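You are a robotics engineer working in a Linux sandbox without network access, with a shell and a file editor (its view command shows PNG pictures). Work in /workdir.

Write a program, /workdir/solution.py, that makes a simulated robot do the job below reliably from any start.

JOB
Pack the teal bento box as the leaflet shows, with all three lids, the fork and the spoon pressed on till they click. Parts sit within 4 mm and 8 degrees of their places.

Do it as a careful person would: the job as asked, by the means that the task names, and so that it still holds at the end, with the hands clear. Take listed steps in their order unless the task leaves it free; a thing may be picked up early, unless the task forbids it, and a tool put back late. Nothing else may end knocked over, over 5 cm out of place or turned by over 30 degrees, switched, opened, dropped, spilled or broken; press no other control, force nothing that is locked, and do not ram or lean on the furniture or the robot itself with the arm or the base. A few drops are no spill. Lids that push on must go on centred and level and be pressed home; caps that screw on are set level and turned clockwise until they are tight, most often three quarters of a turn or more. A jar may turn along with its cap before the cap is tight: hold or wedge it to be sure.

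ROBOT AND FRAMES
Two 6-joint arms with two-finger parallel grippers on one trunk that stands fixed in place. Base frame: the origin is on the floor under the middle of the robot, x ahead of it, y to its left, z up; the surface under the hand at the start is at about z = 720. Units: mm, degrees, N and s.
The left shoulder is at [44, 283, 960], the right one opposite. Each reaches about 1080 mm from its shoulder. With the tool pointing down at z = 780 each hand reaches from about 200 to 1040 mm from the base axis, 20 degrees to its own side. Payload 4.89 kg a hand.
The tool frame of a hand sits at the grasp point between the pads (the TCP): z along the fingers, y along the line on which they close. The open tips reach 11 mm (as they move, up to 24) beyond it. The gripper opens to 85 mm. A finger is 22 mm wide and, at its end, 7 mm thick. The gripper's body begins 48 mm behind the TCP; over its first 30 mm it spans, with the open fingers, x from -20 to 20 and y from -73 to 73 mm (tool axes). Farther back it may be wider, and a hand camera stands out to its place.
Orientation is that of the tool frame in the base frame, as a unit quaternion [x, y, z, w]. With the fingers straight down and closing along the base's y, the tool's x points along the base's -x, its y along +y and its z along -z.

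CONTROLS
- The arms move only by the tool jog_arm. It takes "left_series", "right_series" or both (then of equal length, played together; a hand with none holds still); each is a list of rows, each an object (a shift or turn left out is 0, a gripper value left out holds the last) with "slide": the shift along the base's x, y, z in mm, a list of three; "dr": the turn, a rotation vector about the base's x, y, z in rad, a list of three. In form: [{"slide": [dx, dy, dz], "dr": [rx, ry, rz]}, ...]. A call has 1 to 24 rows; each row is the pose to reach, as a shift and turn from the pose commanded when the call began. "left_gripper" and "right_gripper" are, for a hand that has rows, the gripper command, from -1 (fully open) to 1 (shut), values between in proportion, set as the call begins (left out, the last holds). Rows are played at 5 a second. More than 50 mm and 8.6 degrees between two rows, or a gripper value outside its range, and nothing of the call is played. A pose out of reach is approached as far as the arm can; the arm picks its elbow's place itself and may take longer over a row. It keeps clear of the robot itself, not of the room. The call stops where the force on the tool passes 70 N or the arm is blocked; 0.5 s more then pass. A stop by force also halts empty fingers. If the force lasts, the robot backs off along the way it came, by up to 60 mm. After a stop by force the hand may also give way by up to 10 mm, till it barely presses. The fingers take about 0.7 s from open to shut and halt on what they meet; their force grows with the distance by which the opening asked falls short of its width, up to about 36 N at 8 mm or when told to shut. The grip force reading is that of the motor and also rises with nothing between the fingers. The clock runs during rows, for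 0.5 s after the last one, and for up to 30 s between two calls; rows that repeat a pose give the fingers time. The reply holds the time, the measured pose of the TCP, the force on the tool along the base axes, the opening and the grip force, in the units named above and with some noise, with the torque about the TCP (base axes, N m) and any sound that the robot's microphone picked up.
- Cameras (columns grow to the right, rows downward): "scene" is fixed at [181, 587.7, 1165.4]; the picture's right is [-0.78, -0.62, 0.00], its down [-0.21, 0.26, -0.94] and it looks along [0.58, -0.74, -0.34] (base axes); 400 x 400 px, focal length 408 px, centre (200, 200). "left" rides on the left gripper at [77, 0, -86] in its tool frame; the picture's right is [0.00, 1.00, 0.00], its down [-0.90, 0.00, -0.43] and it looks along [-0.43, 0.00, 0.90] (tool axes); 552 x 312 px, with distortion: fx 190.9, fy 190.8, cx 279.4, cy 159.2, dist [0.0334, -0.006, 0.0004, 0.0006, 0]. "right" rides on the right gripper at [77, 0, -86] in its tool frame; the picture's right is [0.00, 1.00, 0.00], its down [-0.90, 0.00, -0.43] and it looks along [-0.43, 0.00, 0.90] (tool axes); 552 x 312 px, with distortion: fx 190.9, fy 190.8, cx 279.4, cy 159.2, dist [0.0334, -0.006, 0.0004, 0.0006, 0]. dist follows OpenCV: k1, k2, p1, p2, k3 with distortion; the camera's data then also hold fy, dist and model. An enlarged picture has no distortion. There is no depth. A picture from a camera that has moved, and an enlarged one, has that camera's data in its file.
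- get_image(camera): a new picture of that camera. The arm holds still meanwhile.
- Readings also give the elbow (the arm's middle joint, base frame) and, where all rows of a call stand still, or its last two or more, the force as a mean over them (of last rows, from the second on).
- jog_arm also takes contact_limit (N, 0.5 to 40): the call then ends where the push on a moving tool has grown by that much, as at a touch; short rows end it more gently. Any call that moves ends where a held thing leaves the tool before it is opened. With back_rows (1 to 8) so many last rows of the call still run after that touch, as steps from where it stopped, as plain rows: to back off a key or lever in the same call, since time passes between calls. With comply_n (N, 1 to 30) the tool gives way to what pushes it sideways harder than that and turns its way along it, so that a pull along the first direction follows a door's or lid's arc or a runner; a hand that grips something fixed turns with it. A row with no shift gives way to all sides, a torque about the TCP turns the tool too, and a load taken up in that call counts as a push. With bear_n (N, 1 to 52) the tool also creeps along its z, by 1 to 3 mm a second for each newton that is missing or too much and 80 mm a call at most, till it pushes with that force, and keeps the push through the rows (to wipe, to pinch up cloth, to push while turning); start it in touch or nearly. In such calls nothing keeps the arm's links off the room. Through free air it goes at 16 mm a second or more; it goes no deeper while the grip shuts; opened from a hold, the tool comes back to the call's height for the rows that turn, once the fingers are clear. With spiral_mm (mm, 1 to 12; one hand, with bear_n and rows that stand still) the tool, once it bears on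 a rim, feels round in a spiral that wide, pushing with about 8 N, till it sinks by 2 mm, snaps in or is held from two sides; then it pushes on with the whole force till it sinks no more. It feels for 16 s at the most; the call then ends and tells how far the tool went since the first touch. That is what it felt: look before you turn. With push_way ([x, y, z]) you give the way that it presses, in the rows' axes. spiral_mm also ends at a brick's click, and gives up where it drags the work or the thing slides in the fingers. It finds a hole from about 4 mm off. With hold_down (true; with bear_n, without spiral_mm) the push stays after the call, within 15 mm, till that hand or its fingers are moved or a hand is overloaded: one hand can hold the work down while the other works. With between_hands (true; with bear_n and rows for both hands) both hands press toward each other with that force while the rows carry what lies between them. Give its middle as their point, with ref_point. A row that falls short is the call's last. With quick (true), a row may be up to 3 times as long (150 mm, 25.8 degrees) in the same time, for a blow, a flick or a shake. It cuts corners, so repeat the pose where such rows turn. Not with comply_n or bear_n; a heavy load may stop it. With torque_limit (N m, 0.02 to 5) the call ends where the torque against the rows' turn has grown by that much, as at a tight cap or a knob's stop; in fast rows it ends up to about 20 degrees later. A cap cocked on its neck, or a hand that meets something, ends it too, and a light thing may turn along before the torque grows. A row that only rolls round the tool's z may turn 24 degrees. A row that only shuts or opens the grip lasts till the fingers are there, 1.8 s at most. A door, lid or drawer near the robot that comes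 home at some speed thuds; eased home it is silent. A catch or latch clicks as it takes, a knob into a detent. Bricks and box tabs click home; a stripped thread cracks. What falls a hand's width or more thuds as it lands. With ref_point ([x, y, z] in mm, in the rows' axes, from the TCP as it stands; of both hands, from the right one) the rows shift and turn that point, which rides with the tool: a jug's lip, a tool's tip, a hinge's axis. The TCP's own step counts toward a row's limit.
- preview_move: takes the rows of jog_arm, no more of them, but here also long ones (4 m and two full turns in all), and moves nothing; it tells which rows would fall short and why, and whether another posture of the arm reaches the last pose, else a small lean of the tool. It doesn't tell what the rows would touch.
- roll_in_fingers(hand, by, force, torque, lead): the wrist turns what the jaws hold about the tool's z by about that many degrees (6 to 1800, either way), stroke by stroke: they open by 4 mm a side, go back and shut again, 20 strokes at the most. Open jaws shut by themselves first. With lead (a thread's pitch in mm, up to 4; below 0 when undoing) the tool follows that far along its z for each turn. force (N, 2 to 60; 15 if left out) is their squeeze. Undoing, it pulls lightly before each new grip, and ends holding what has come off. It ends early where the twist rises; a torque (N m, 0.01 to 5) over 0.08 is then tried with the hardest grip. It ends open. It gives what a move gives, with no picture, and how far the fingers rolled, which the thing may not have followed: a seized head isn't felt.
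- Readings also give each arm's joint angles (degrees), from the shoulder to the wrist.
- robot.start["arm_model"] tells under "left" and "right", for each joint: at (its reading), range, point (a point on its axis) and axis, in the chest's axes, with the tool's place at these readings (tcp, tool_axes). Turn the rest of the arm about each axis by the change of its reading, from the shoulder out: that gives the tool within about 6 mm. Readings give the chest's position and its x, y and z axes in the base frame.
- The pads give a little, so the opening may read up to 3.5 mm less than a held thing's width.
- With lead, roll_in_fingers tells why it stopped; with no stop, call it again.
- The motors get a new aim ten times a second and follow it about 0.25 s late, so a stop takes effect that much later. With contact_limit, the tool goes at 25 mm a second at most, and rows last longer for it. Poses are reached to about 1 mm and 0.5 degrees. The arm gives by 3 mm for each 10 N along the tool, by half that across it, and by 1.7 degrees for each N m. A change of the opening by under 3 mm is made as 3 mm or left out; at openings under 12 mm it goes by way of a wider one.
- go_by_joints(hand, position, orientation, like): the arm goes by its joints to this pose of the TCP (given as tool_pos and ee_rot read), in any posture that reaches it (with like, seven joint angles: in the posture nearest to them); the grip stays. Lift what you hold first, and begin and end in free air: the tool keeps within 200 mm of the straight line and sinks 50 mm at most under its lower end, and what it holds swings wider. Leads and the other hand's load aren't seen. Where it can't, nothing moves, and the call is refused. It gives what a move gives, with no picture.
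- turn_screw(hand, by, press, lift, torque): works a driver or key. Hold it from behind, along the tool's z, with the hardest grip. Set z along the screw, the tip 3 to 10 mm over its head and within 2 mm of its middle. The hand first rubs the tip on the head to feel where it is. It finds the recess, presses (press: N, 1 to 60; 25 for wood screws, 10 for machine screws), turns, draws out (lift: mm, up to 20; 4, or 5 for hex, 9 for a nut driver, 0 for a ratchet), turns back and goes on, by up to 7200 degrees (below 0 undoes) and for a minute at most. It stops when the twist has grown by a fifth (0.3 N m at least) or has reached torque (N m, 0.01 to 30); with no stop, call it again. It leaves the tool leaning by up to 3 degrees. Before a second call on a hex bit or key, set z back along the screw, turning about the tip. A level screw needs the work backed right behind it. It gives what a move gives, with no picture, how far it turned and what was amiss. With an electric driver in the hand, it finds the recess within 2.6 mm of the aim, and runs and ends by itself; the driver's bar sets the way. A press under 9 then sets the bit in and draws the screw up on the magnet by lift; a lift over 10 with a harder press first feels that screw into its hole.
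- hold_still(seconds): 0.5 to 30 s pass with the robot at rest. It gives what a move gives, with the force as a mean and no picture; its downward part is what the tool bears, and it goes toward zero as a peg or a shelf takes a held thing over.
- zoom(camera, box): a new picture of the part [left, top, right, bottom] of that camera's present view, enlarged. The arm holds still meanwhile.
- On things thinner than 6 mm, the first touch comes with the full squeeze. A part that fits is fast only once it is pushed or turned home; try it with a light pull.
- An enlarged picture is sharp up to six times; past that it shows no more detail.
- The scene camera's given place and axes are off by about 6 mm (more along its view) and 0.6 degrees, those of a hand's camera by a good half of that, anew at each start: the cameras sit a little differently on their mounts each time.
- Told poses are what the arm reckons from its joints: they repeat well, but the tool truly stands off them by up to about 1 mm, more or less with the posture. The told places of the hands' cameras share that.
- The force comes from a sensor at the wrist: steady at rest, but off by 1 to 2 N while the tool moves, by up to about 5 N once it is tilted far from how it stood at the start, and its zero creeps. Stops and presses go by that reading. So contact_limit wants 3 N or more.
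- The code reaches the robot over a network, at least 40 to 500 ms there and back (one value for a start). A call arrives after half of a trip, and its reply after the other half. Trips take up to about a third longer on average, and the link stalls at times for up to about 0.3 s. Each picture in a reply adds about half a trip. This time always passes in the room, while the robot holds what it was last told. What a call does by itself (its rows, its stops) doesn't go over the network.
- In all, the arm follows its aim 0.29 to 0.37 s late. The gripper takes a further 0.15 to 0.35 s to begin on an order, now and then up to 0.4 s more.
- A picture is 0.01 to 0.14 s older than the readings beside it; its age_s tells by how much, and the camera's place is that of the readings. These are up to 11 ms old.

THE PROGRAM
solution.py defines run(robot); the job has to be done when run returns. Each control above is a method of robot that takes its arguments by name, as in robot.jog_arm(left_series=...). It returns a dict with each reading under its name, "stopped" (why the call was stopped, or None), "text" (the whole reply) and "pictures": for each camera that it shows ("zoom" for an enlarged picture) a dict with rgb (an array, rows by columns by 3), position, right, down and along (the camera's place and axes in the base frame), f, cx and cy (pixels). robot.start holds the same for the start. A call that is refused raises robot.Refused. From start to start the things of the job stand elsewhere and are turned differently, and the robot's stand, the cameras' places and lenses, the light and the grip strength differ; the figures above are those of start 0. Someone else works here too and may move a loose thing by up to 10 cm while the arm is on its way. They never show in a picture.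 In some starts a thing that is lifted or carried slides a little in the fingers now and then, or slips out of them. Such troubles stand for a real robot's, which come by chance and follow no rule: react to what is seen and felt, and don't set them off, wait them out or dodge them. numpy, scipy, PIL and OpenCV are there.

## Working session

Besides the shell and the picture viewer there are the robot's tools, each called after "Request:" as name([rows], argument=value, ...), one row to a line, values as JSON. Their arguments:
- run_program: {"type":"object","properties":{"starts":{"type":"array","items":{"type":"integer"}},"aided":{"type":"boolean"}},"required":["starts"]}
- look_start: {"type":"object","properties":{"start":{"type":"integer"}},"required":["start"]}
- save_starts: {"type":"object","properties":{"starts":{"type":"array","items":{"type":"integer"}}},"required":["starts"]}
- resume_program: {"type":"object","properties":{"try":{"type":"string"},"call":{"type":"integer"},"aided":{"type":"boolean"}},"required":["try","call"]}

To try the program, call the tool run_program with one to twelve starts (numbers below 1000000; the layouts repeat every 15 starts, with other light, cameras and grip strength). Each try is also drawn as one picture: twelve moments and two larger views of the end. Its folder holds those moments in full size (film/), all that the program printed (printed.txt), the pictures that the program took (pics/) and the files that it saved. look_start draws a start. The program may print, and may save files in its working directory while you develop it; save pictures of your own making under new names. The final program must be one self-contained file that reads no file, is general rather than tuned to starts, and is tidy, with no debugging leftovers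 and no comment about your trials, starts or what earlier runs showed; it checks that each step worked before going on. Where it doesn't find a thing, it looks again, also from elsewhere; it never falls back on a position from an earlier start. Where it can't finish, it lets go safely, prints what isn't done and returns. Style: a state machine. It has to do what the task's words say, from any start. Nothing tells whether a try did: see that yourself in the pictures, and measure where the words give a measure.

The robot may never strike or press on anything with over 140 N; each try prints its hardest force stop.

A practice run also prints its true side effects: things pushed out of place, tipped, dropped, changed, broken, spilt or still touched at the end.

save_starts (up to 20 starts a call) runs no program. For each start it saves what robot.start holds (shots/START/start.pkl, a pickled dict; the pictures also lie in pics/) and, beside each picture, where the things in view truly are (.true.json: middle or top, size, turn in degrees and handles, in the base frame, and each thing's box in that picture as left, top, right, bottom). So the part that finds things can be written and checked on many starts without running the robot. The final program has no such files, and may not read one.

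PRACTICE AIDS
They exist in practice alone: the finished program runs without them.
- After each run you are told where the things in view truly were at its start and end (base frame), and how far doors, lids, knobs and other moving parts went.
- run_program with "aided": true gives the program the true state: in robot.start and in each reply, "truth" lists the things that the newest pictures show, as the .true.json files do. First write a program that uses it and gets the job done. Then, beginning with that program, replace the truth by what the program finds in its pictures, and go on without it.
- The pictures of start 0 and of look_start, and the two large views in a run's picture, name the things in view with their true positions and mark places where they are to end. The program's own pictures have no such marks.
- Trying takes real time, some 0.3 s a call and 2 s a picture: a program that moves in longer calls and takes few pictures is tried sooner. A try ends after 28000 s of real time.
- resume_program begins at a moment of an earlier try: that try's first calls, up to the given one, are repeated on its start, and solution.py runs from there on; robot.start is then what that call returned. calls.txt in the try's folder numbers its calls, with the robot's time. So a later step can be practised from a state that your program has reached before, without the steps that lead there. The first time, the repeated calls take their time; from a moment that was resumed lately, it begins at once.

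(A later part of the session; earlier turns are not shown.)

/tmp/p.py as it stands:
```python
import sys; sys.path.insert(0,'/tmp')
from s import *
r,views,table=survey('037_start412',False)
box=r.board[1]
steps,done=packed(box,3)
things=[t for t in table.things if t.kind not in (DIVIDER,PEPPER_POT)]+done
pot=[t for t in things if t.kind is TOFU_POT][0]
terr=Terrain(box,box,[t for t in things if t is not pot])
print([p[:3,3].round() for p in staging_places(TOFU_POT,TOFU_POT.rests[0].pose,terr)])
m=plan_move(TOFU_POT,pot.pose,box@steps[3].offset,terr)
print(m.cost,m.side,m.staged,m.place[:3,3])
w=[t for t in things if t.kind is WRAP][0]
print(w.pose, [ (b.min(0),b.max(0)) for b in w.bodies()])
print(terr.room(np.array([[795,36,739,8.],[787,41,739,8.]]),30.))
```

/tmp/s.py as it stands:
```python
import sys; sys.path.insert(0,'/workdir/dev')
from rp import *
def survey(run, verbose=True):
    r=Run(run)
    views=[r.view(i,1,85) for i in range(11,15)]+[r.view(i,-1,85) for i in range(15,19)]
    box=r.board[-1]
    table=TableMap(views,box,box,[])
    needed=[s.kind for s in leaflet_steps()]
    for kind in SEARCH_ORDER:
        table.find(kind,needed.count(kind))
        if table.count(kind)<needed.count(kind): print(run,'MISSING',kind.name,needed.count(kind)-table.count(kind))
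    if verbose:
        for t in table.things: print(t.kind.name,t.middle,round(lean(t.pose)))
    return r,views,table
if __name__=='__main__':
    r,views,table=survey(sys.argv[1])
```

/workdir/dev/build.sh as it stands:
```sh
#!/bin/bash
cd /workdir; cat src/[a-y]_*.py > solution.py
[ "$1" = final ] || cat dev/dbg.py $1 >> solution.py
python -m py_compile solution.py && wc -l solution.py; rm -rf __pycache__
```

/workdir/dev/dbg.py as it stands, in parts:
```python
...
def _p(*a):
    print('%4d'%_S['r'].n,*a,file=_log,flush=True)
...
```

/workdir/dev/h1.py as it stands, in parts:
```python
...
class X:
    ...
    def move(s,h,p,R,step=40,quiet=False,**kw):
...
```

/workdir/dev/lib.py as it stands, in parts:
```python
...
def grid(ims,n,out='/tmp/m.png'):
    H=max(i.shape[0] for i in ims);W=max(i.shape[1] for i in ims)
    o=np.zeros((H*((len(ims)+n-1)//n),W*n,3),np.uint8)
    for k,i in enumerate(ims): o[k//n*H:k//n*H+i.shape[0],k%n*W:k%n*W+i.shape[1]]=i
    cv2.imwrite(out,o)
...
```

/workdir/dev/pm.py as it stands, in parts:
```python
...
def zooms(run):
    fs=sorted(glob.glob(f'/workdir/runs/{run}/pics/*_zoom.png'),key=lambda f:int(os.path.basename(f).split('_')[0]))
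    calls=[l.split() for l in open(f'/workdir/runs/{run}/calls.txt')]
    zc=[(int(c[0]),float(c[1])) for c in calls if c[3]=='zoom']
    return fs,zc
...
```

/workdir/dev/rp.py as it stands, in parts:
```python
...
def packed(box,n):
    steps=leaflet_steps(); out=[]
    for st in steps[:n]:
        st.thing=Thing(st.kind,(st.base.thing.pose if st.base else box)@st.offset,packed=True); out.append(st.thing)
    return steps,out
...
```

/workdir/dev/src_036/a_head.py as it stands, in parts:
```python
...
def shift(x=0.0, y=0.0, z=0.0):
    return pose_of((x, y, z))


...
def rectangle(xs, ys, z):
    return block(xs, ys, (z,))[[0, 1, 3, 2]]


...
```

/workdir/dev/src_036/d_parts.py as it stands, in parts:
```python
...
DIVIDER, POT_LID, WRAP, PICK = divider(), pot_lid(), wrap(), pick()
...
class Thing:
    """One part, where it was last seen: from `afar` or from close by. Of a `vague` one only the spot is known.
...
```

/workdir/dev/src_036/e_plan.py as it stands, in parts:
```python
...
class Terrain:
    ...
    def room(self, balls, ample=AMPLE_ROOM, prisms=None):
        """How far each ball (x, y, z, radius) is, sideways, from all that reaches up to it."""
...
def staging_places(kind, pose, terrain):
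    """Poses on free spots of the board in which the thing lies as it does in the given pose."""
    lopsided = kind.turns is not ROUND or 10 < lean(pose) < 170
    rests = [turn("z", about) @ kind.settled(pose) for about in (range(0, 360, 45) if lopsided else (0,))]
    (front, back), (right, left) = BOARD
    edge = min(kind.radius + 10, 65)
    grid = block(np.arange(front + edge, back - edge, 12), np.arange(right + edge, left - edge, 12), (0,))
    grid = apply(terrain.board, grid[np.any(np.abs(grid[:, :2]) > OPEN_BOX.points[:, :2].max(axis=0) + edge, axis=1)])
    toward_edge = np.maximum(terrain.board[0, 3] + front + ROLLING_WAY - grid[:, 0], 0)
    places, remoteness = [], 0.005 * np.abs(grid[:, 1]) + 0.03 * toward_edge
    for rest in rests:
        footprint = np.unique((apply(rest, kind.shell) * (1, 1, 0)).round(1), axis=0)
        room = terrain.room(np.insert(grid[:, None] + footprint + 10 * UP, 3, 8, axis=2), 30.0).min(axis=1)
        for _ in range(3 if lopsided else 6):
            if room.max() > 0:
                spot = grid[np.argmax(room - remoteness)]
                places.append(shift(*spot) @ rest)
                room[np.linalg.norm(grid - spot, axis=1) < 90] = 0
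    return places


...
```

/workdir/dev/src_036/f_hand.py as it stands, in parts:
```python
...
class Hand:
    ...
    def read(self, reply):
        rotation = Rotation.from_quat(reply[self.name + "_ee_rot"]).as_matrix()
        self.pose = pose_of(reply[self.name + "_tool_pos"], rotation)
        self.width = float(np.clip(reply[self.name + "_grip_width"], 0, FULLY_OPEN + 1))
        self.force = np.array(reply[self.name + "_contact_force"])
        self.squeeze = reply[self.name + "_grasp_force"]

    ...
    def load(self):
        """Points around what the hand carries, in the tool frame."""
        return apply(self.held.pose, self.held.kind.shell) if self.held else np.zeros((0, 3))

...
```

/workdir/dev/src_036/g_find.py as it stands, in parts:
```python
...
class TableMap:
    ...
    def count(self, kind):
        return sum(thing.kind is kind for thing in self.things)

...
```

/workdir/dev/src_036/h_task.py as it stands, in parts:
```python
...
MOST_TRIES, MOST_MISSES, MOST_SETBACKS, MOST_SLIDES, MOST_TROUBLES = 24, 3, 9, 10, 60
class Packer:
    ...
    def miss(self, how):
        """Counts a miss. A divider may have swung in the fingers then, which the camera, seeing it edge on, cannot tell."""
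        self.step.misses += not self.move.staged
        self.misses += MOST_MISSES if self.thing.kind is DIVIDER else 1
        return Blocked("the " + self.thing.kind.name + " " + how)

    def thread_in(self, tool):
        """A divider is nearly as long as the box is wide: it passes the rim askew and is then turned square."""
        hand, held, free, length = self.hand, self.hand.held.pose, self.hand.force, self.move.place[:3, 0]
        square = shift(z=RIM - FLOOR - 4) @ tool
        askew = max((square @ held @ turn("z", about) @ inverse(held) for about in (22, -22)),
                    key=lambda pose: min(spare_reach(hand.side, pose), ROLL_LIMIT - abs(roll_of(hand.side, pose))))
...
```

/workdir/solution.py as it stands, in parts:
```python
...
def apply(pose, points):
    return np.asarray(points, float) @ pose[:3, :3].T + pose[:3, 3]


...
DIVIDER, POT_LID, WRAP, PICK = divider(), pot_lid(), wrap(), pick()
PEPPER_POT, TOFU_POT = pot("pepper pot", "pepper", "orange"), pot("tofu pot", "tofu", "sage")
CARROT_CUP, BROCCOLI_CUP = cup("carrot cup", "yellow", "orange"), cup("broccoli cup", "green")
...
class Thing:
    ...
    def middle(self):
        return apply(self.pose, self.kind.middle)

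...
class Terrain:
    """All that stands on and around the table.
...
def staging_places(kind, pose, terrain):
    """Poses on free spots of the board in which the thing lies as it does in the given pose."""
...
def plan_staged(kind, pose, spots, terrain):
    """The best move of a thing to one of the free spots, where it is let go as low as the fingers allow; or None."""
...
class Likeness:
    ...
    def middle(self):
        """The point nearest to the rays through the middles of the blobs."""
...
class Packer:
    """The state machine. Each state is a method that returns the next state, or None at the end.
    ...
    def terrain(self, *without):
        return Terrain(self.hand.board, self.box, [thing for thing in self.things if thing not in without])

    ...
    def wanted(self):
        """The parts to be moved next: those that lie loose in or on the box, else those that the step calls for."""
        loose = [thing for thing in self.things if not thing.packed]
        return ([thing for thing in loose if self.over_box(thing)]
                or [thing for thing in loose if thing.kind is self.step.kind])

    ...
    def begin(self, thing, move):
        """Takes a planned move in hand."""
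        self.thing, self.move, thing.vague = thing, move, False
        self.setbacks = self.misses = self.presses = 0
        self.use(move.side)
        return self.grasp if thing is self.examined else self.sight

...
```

View /tmp/m.png

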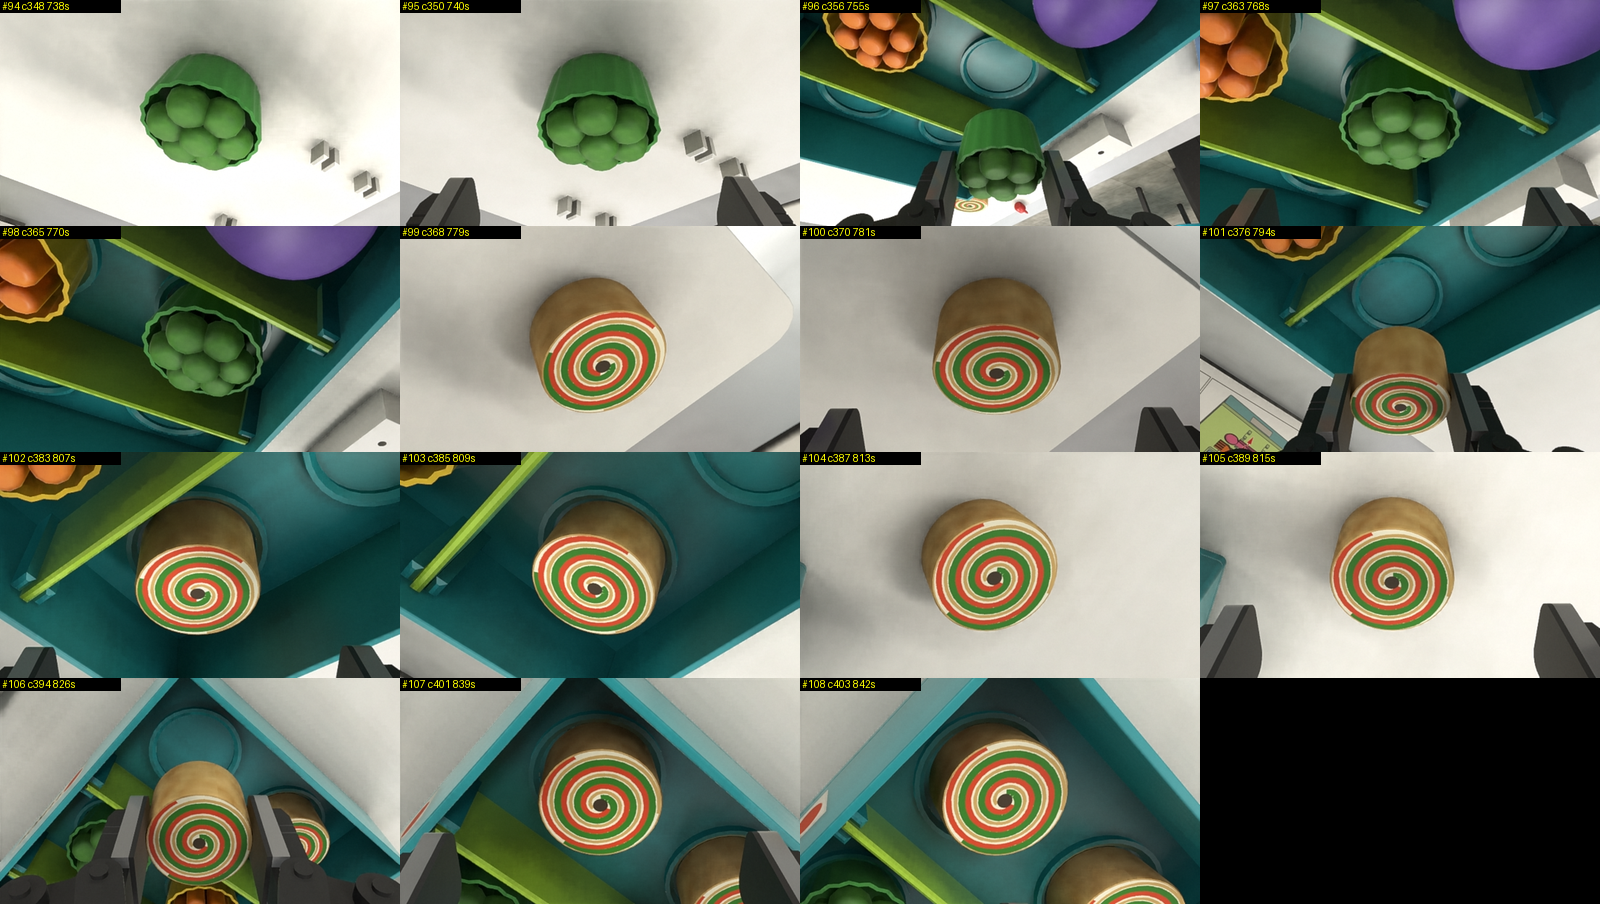

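```bash
cd /workdir; for s in 413 414 417 418 419 420 421 422; do echo "== $s"; cat runs/037_start$s/printed.txt; done; python dev/pm.py 037_start421 | tail -22; cat dev/dbg.py dev/x_miss.py
```

```text
== 413
Trouble: stopped in row 5 (left hand): the held thing left the tool; the commanded pose is now the measured one
Trouble: stopped in row 9 (left hand): the held thing left the tool; the commanded pose is now the measured one
Trouble: stopped in row 9 (right hand): the held thing left the tool; the commanded pose is now the measured one
The box is packed.
== 414
Trouble: stopped in row 5 (left hand): the held thing left the tool; the commanded pose is now the measured one
The box is packed.
== 417
Trouble: the fingers did not get hold of the pick
The box is packed.
== 418
Trouble: the spoon did not enter its seat
The box is packed.
== 419
Trouble: the fingers did not get hold of the tofu pot
The box is packed.
== 420
Trouble: the fingers did not get hold of the wrap
The box is packed.
== 421
Trouble: the big lid did not enter its seat
The box is packed.
== 422
Trouble: stopped in row 8 (left hand): the held thing left the tool; the commanded pose is now the measured one
Trouble: stopped in row 5 (left hand): the held thing left the tool; the commanded pose is now the measured one
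The box is packed.
66 237 493 [747, -64, 876] 545 | 67 239 495 [726, -116, 889] 537 | 68 242 505 [591, -156, 884] 684
69 244 507 [561, -108, 867] 683 | 70 249 519 [825, -124, 896] 482 | 71 256 532 [825, -125, 877] 710
72 258 534 [801, -74, 886] 677 | 73 261 544 [754, 81, 894] 562 | 74 263 546 [771, 134, 880] 556
75 268 559 [759, -114, 899] 431 | 76 275 572 [759, -115, 888] 580 | 77 277 574 [737, -64, 895] 563
78 282 609 [718, -17, 806] 956 | 79 284 612 [697, 28, 806] 952 | 80 290 628 [881, -76, 931] 955
81 297 642 [885, -77, 927] 960 | 82 299 644 [835, -97, 945] 968 | 83 301 660 [722, 51, 882] 927
84 303 662 [697, 101, 881] 960 | 85 308 673 [670, -30, 888] 683 | 86 315 685 [670, -30, 885] 960
87 317 687 [652, 23, 884] 927 | 88 325 713 [680, -50, 847] 599 | 89 327 715 [704, -1, 859] 454
90 334 730 [681, -49, 842] 888 | 91 336 732 [704, 0, 860] 873 | 92 340 744 [776, -200, 996] 278
93 342 748 [776, -61, 997] 268 | 94 344 752 [915, -60, 996] 266 | 95 346 755 [914, -200, 997] 279
96 349 765 [852, -361, 960] 245 | 97 351 767 [901, -351, 929] 244 | 98 356 778 [844, -54, 922] 244
99 363 789 [845, -54, 922] 244 | 100 370 802 [844, -21, 967] 244 | 101 372 804 [794, -32, 1007] 245
102 378 819 [747, -157, 968] 244 | 103 380 821 [770, -202, 1008] 254 | 104 382 824 [776, -199, 996] 274
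105 384 828 [776, -60, 996] 279 | 106 386 832 [916, -61, 995] 277 | 107 388 835 [915, -200, 997] 265
108 391 843 [591, -216, 879] 311 | 109 393 845 [597, -271, 866] 345 | 110 398 857 [895, -220, 913] 294
111 405 871 [896, -220, 912] 333 | 112 407 873 [846, -196, 933] 311 | 113 409 877 [690, -432, 900] 303
114 411 879 [740, -457, 895] 318 | 115 416 889 [815, -180, 931] 266 | 116 423 903 [815, -180, 935] 299
117 425 905 [765, -156, 950] 298 | 118 431 919 [737, -118, 927] 511 | 119 433 921 [762, -168, 947] 542
120 435 927 [633, -432, 900] 298 | 121 437 929 [682, -459, 893] 313 | 122 442 940 [782, -182, 929] 265
123 449 954 [782, -181, 931] 291 | 124 451 956 [730, -157, 950] 297 | 125 457 970 [707, -138, 927] 514
126 459 972 [744, -179, 947] 539 | 127 461 974 [776, -201, 996] 274 | 128 463 978 [776, -61, 996] 278
129 465 982 [916, -62, 997] 279 | 130 467 985 [916, -200, 996] 264 | 

# ---- development only ----
import pickle as _pk, re as _re, time as _time
_shots=[]; _fits=[]; _log=open('log.txt','w'); _S={}
def _p(*a):
    print('%4d'%_S['r'].n,*a,file=_log,flush=True)
_picture=Hand.picture
class _Spy:
    def __init__(s,r): s._r=r; s.start=r.start; s.Refused=r.Refused; s.last=r.start; s.n=0; s.truth={}; _S['r']=s
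    def __getattr__(s,k):
        f=getattr(s._r,k)
        def g(**kw):
            s.last=r=f(**kw); s.n+=1
            if k=='zoom' and 'heard' in r['text']: _p('   ZOOM heard',[l for l in r['text'].split('\n') if 'heard' in l])
            if k!='zoom':
                h='left' if 'left_series' in kw else 'right'
                extra=[l for l in r['text'].split('\n') if l and not _re.match(r'(t:|left_|right_|chest|truth|\w+ joints allow)',l)]
                if extra or 'contact_limit' in kw or 'bear_n' in kw or (_S.get('state') in ('grasp','release','hand_over') and len(kw.get(h+'_series',()))==4):
                    _p('    ',h[0],{a:b for a,b in kw.items() if 'series' not in a and 'gripper' not in a},np.array(r[h+'_tool_pos']),'F',np.array(r[h+'_contact_force']),'w',r[h+'_grip_width'],r[h+'_grasp_force'],_re.sub(r'\(\w+ hand\)|; the commanded pose is now the measured one|the force on the tool changed by as much as was asked|: ; the commanded pose now lies.*got|; the commanded pose now lies.*got','',' | '.join(extra))[:300])
            return r
        return g
def _pic(self,*b):
    v=_picture(self,*b); p=dict(self.robot.last['pictures']['zoom'])
    p['jpg']=cv2.imencode('.png',np.asarray(p.pop('rgb')))[1]
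    v.no=len(_shots)
    _shots.append(dict(p=p,pos=v.tool[:3,3].copy(),mount=self.mount.copy(),white=self.white,w=self.width,hand=self.name,call=self.robot.n,truth=self.robot.last.get('truth'),state=_S.get('state')))
    return v
Hand.picture=_pic
_kinds={k:v for k,v in list(globals().items()) if isinstance(v,Kind)}
def _oname(o): return next((k for k,v in _kinds.items() if v.outline is o),'BOX')
def _desc(a,b):
    return '%s rot %s'%(b[:3,3]-a[:3,3],np.degrees(turn_between(a,b)))
_fit=fit
def fit(outline,pose,views,spread,reach,*a,**k):
    r=_fit(outline,pose,views,spread,reach,*a,**k)
    if _S.get('state') not in ('survey','seek_box') or (outline is BOX and _S.get('state')=='survey'):
        _fits.append(dict(kind=_oname(outline),start=pose,pose=r.pose,views=[v.no for v in views],match=r.match,state=_S.get('state'),step=_S.get('step')))
        if _S.get('deep',0)==0: _p('     fit#%d'%(len(_fits)-1),_oname(outline),[v.no for v in views],'m %.2f sh %.2f'%(r.match,r.shown),r.pose[:3,3],'lean %.1f'%lean(r.pose),'d',_desc(pose,r.pose))
    return r
def _quiet(name):
    f=globals()[name]
    def g(*a,**k):
        n=len(_fits); _S['deep']=1
        try: r=f(*a,**k)
        finally: _S['deep']=0
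        F=_fits[n:]; i=next((j for j,x in enumerate(F) if x['match']==r.match and (name!='measure' or x['pose'] is r.pose)),0)
        if F and not _S.get('mute'): _p('     fit#%d'%(n+i),name,F[i]['views'],'m',' '.join(('*' if j==i else '')+'%.0f'%(100*x['match']) for j,x in enumerate(F)),'sh %.2f'%r.shown,F[i]['pose'][:3,3],'lean %.1f'%lean(F[i]['pose']),'d',_desc(a[1] if name=='measure' else F[0]['start'],F[i]['pose']))
        return r
    globals()[name]=g
_quiet('measure'); _quiet('measure_held')
def _mute(name):
    f=globals()[name]
    def g(*a,**k):
        _S['deep']=1
        try: return f(*a,**k)
        finally: _S['deep']=0
    globals()[name]=g
_mute('measure_box'); _mute('still_there')
_search=search_pose; _searches=[]
def _kn(kind): return next(k for k,v in _kinds.items() if v is kind)
def search_pose(kind,spot,views,terrain,levels,hints):
    P=_S['packer']; _searches.append(dict(kind=_kn(kind),spot=spot,views=[v.no for v in views],board=P.hand.board,box=P.box,levels=levels,call=P.robot.n,hints=hints,
        others=[(_kn(t.kind),t.pose) for t in P.things if t is not P.thing and not t.vague]))
    _S['mute']=1
    try: r=_search(kind,spot,views,terrain,levels,hints)
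    finally: _S['mute']=0
    _p('     search#%d'%(len(_searches)-1),[v.no for v in views],r and 'm %.2f fit#%d'%(r.match,next(i for i,f in enumerate(_fits) if f['pose'] is r.pose)))
    return r
_bel=believable
def believable(kind,found,views,terrain):
    r=_bel(kind,found,views,terrain); s=colour_share(kind,found.pose,views,terrain)
    if not r or s<0.5 or found.match<0.55: _p('     believable',kind.name,r,'m %.2f share %.2f'%(found.match,s))
    return r
_states=[]
def _wrap(name):
    f=getattr(Packer,name)
    def g(self):
        _S['state']=name; _S['packer']=self; _S['step']=self.step.name if self.step else ''; t=_time.process_time()
        if name not in('choose','judge','plan'): _p(name)
        if name in('choose','survey'): _states.append(dict(call=self.robot.n,name=name,board=self.hand.board,box=self.box,shot=len(_shots),things=[(_kn(t.kind),t.pose,t.vague,t.packed) for t in self.things]))
        try: nxt=f(self)
        except Exception as e:
            _p('  !!',repr(e)); raise
        finally:
            if _time.process_time()-t>4: _p('  cpu %.0fs'%(_time.process_time()-t))
        if name in('plan','make_room') and nxt in(self.sight,self.grasp):
            m=self.move; _p('=====',self.step.name,'try',self.step.tries,'LR'[m.side<0],'cost %.1f'%m.cost,'staged'*m.staged,('PASS w%.0f%s'%(m.onward.width,'s'*m.onward.staged) if m.onward else ''),'w',m.width,'room %.1f'%m.room,'tilt %.0f %.0f'%(lean(self.thing.pose@m.grasp@DOWN),lean(m.place@m.grasp@DOWN)),self.thing.middle)
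        if name=='survey': _p('  found',[(t.kind.name[:6],*t.middle.round().astype(int).tolist()) for t in self.things if not t.packed and (t.vague or self.surveys==1)])
        if name=='calibrate_cameras':
            for h in self.hands.values(): _p(h.name,h.mount[:3],np.degrees(h.mount[3:6]),100*h.mount[6:],h.board[:3,3],heading(h.board))
        
        if name=='make_room' and nxt==self.push: m=self.move; _p('  PUSH',self.thing.kind.name,'LR'[m.side<0],'cost %.1f'%m.cost,'way',(m.place-self.thing.pose)[:3,3],'from',self.thing.middle,'tilt %.0f'%lean(self.thing.pose@m.grasp@DOWN))
        if nxt==self.slide_box: m=self.move; _p('  SLIDE','LR'[m.side<0],'cost %.1f'%m.cost,'way',(m.place-self.box_top().pose)[:3,3],'at',m.grasp[:3,3])
        if name=='release': _p('  left at',_desc(self.move.place,self.thing.pose))
        if name=='judge': _p('  judged',self.thing.kind.name,np.array(self.errors_of(self.thing,self.step)) if self.thing.kind is self.step.kind else '',self.thing.packed,'->',nxt.__name__)
        if name=='examine':
            th=self.thing; T=[t for t in self.robot.last.get('truth') or _shots[-1]['truth'] or [] if 'centre' in t]; T=sorted(T,key=lambda t:np.linalg.norm(t['centre']-th.middle)+100*(th.kind.name.split()[-1] not in t['name']))
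            _p('  examined',th.kind.name,nxt.__name__,th.middle,'lean %.0f'%lean(th.pose),'TRUE',*([T[0].get(k) for k in('name','centre','tilt','yaw')] if T else ''))
        if name in('make_room','put_aside','recover'): _p('  ->',nxt and nxt.__name__,self.thing and self.thing.kind.name)
        if name in('inspect','realign'): _p('  box',_desc(self.hand.board,self.box))
        if name=='inspect': _p('  undone',[s.name for s in self.steps if s.thing is None][:3])
        if _S.get('stop') and _S['stop'](self,name): return None
        return nxt
    g.__name__=name; setattr(Packer,name,g)
for _n in ('seek_box calibrate_cameras survey choose sight grasp carry set_down release press check recover finish inspect make_room put_aside examine judge hand_over realign plan push slide_box').split():
    if hasattr(Packer,_n): _wrap(_n)
_run=run
def run(robot):
    np.set_printoptions(precision=1,suppress=True,linewidth=200)
    _S['r']=spy=_Spy(robot); import os; _p(os.getcwd())
    try: _run(spy)
    finally: _pk.dump(_shots,open('shots.pkl','wb')); _pk.dump(_fits,open('fits.pkl','wb')); _pk.dump(_searches,open('searches.pkl','wb')); _pk.dump(_states,open('states.pkl','wb')); _log.close()
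# ---- injected misses (development only) ----
import os as _os
_n=int(_os.getcwd().split('start')[-1]) if 'start' in _os.getcwd() else 0
_plan={502:{"tofu pot's lid":3,"big lid":3},503:{"back wrap's pick":3,"fork":3},504:{"front wrap":3,"spoon":3,"pepper pot":1},505:{"carrot cup":3,"ice pack":3,"front wrap's pick":1}}.get(_n,{})
_sd=Packer.set_down
def _msd(self):
    if _plan.get(self.step.name) and not self.move.staged:
        _plan[self.step.name]-=1; _p('  INJECT miss',self.step.name); keep=self.move.place; self.move.place=shift(x=-7 if self.step.offset[0,3]>0 else 7)@keep
        try: return _sd(self)
        finally: self.move.place=keep
    return _sd(self)
_msd.__name__='set_down'; Packer.set_down=_msd
def _stop(self,name):
    return self.troubles>=20 or (self.step is not None and self.step.tries>=10) or self.robot.n>800
_S['stop']=_stop
```

```bash
cd /workdir && python dev/pm.py 037_start421 92-107,127-130 4
```

```text
(no output)
```

View /tmp/m.png

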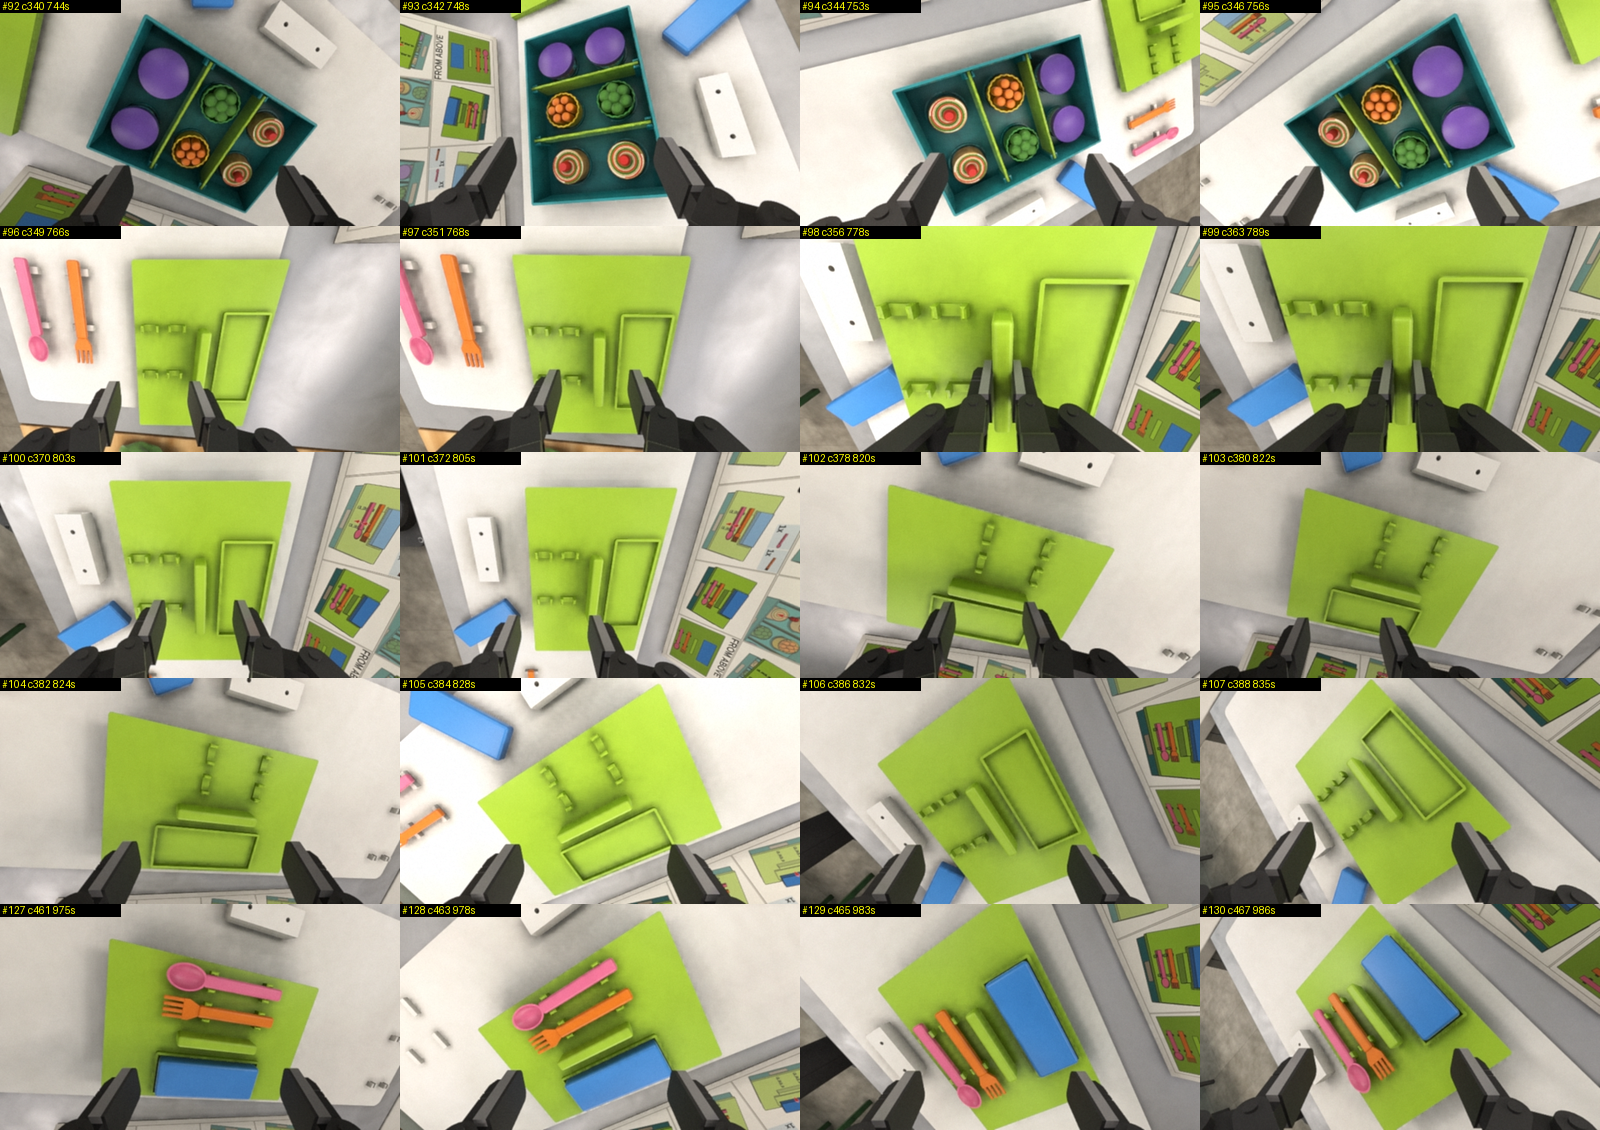

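```bash
cd /workdir && cat > /tmp/e.py <<'E'
import re
p='/workdir/src/e_plan.py'; s=open(p).read()
old='''        for _ in range(3 if lopsided else 6):
            if room.max() > 0:
                spot = grid[np.argmax(room - remoteness)]
                places.append(shift(*spot) @ rest)
                room[np.linalg.norm(grid - spot, axis=1) < 90] = 0
'''
new='''        merit = np.where(room > 0, room - remoteness, -np.inf)
        for _ in range(3 if lopsided else 6):
            if merit.max() > -np.inf:
                spot = grid[np.argmax(merit)]
                places.append(shift(*spot) @ rest)
                merit[np.linalg.norm(grid - spot, axis=1) < 90] = -np.inf
'''
assert s.count(old)==1; open(p,'w').write(s.replace(old,new))
p='/workdir/src/h_task.py'; s=open(p).read()
old='''        """Counts a miss. A divider may have swung in the fingers then, which the camera, seeing it edge on, cannot tell."""
        self.step.misses += not self.move.staged
        self.misses += MOST_MISSES if self.thing.kind is DIVIDER else 1
'''
new='''        """Counts a miss. A divider may have swung in the fingers then, which the camera, seeing it edge on, cannot tell.

        A spot that was taken for free is not tried again: a vague thing marks it until it has been looked at.
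        """
        if self.move.staged:
            self.things.append(Thing(self.thing.kind, self.move.place, vague=True))
        else:
            self.step.misses += 1
        self.misses += MOST_MISSES if self.move.staged or self.thing.kind is DIVIDER else 1
'''
assert s.count(old)==1; open(p,'w').write(s.replace(old,new))
E
python /tmp/e.py && python /tmp/p.py | head -3
cat > /tmp/ins.py <<'E'
import sys,json,numpy as np
sys.path.insert(0,'/workdir/dev'); import pm
from PIL import Image,ImageDraw
run=sys.argv[1]; starts=range(int(sys.argv[2]),int(sys.argv[3])+1)
M=Image.new('RGB',(552*3,312*((len(starts)+2)//3)))
for k,s in enumerate(starts):
    fs,zc=pm.zooms(f'{run}_start{s}'); J=[json.load(open(f[:-4]+'.json')) for f in fs]
    best=None
    for i in range(19,len(fs)):
        if 255<J[i]['f']<300 and J[i]['position'][2]>985:
            a=np.asarray(Image.open(fs[i]).convert('RGB')).astype(float)[60:250,150:400]
            teal=((a[...,2]>1.5*a[...,0])&(a[...,1]>1.5*a[...,0])&(abs(a[...,1]-a[...,2])<0.25*a[...,2])).mean()
            if teal>0.15: best=i
    im=Image.open(fs[best-1]).convert('RGB').resize((552,312)); d=ImageDraw.Draw(im); d.rectangle((0,0,90,12),fill='black'); d.text((2,0),f'{s} #{best-1}',fill='yellow')
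    M.paste(im,(k%3*552,k//3*312))
M.save('/tmp/m.png')
E
python /tmp/ins.py 037 412 423
```

```text
[array([958., 112., 729.]), array([814., 220., 729.]), array([862., 100., 729.]), array([ 767., -513.,  729.]), array([ 803., -296.,  729.]), array([742.,  87., 729.])]
9.988809224367287 1 True [742.3  87.4 729.2]
[[  1.    0.   -0.  787.6]
```

View /tmp/m.png

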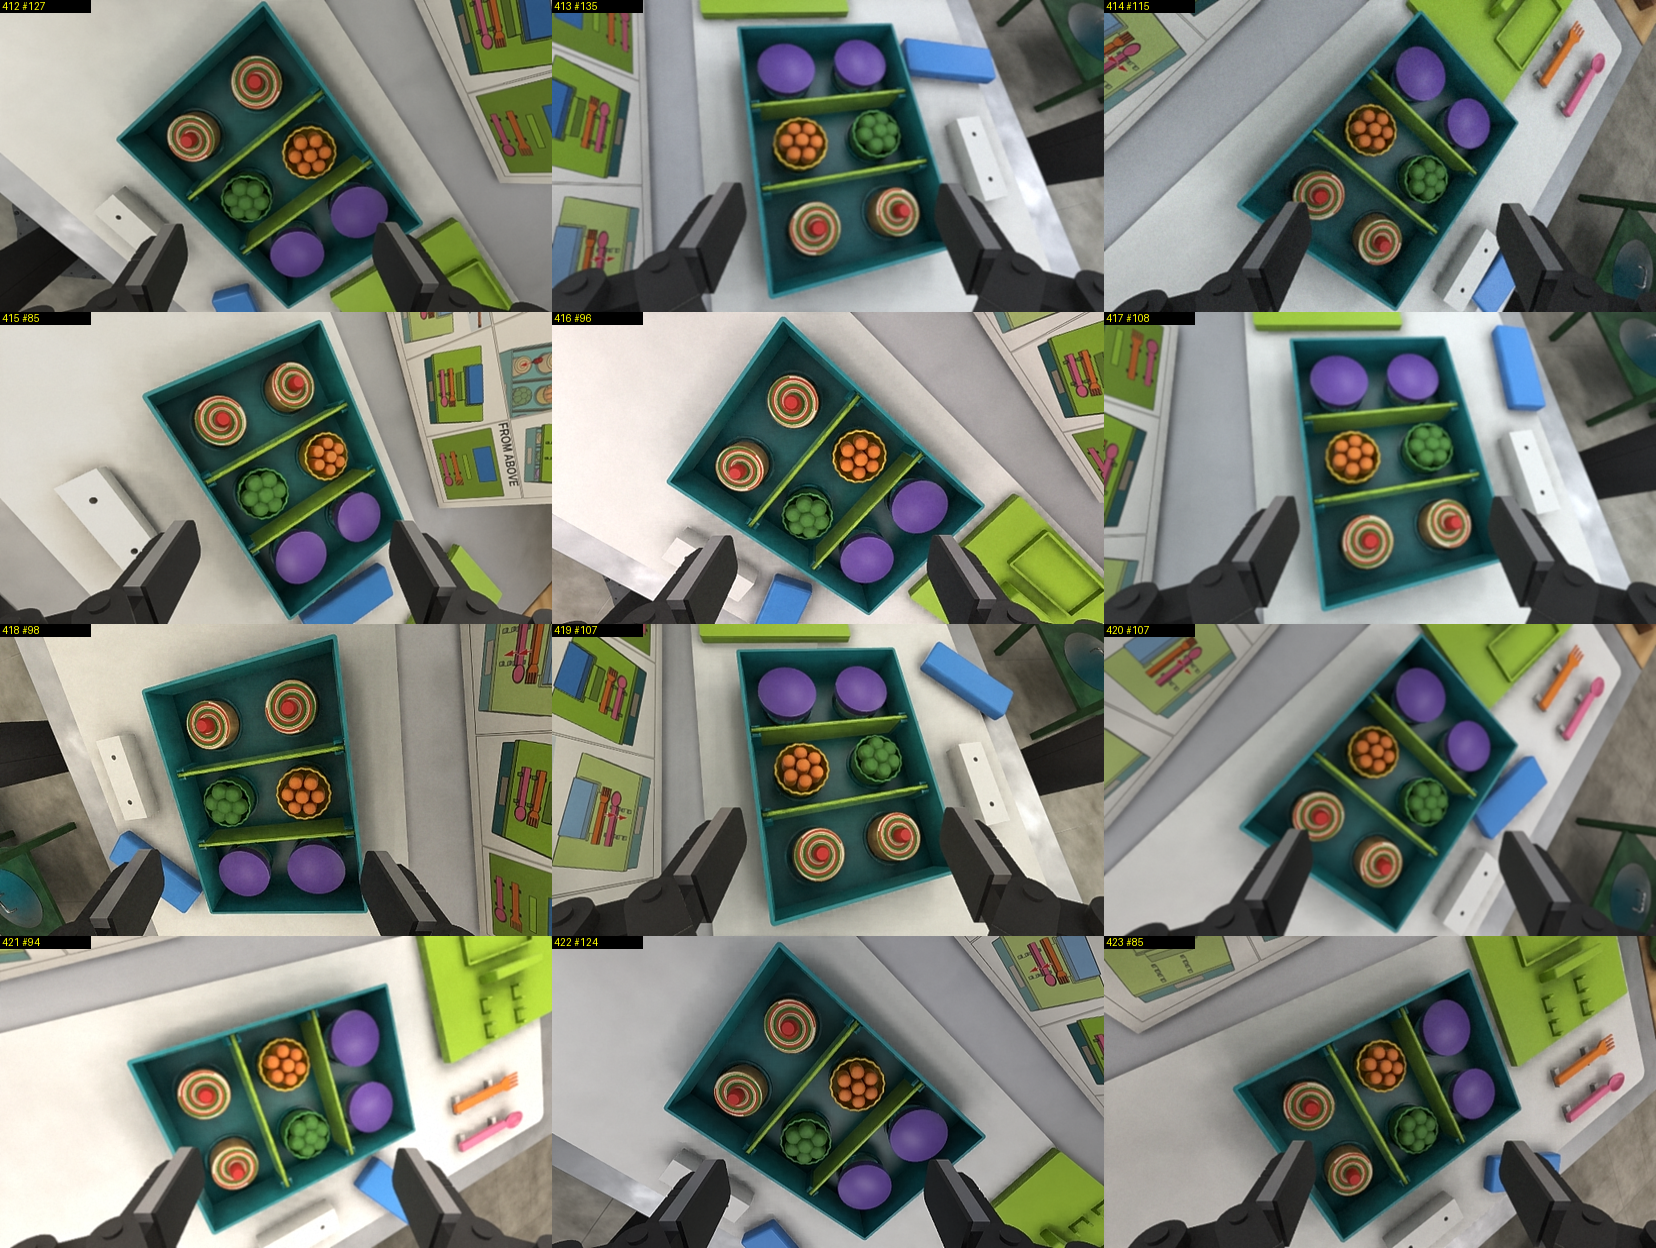

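```bash
cd /workdir && cat > /tmp/p2.py <<'E'
import sys; sys.path.insert(0,'/tmp')
from s import *
r,views,table=survey('037_start412',False)
box=r.board[1]; steps,done=packed(box,3); rng=np.random.default_rng(1); bad=0; n=0
for k in range(40):
    things=[Thing(t.kind,shift(*rng.normal(0,1.0,2))@t.pose) for t in table.things if t.kind not in (DIVIDER,PEPPER_POT,TOFU_POT)]+done
    terr=Terrain(box,box,things)
    for p in staging_places(TOFU_POT,TOFU_POT.rests[0].pose,terr):
        room=terr.room(np.insert(apply(p,TOFU_POT.shell)*(1,1,0)+(0,0,739),3,8,axis=1),30.).min(); n+=1
        if room<=0: bad+=1; last=p[:3,3]
print('occupied spots offered',bad,'of',n, last if bad else '')
E
SRC=/workdir/dev/src_036 python /tmp/p2.py; python /tmp/p2.py
cat > dev/x_spot.py <<'E'
# ---- a set-down spot with an unknown thing on it (development only) ----
import os as _os
_n=int(_os.getcwd().split('start')[-1]) if 'start' in _os.getcwd() else 0
_todo,_until={412:({"tofu pot":WRAP},"pepper pot's lid"),506:({"pepper pot's lid":CARROT_CUP},"tofu pot's lid"),507:({"pepper pot":TOFU_POT},"pepper pot's lid"),508:({"back wrap":WRAP},"back wrap's pick")}.get(_n,({},""))
_pl=Packer.plan
def _mpl(self):
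    kind=_todo.get(self.step.name)
    for thing in self.wanted() if kind else ():
        for other in [o for o in self.things if o.kind is kind and o is not thing and not o.packed]:
            self.things.remove(other)
            move=plan_staged(thing.kind,thing.pose,[shift(other.middle[0]+8,other.middle[1],self.box[2,3])@thing.kind.rests[0].pose],self.terrain(thing))
            if move:
                del _todo[self.step.name]; _p('  INJECT spot',self.step.name,other.middle); return self.begin(thing,move)
            self.things.append(other)
    return _pl(self)
_mpl.__name__='plan'; Packer.plan=_mpl
def _stop(self,name):
    return self.troubles>=8 or (self.step is not None and (self.step.tries>=8 or self.step.name==_until)) or self.robot.n>500
_S['stop']=_stop
E
dev/build.sh dev/x_spot.py
```

```text
occupied spots offered 11 of 240 [814.4  27.6 729.2]
occupied spots offered 0 of 240 
2596 solution.py
```

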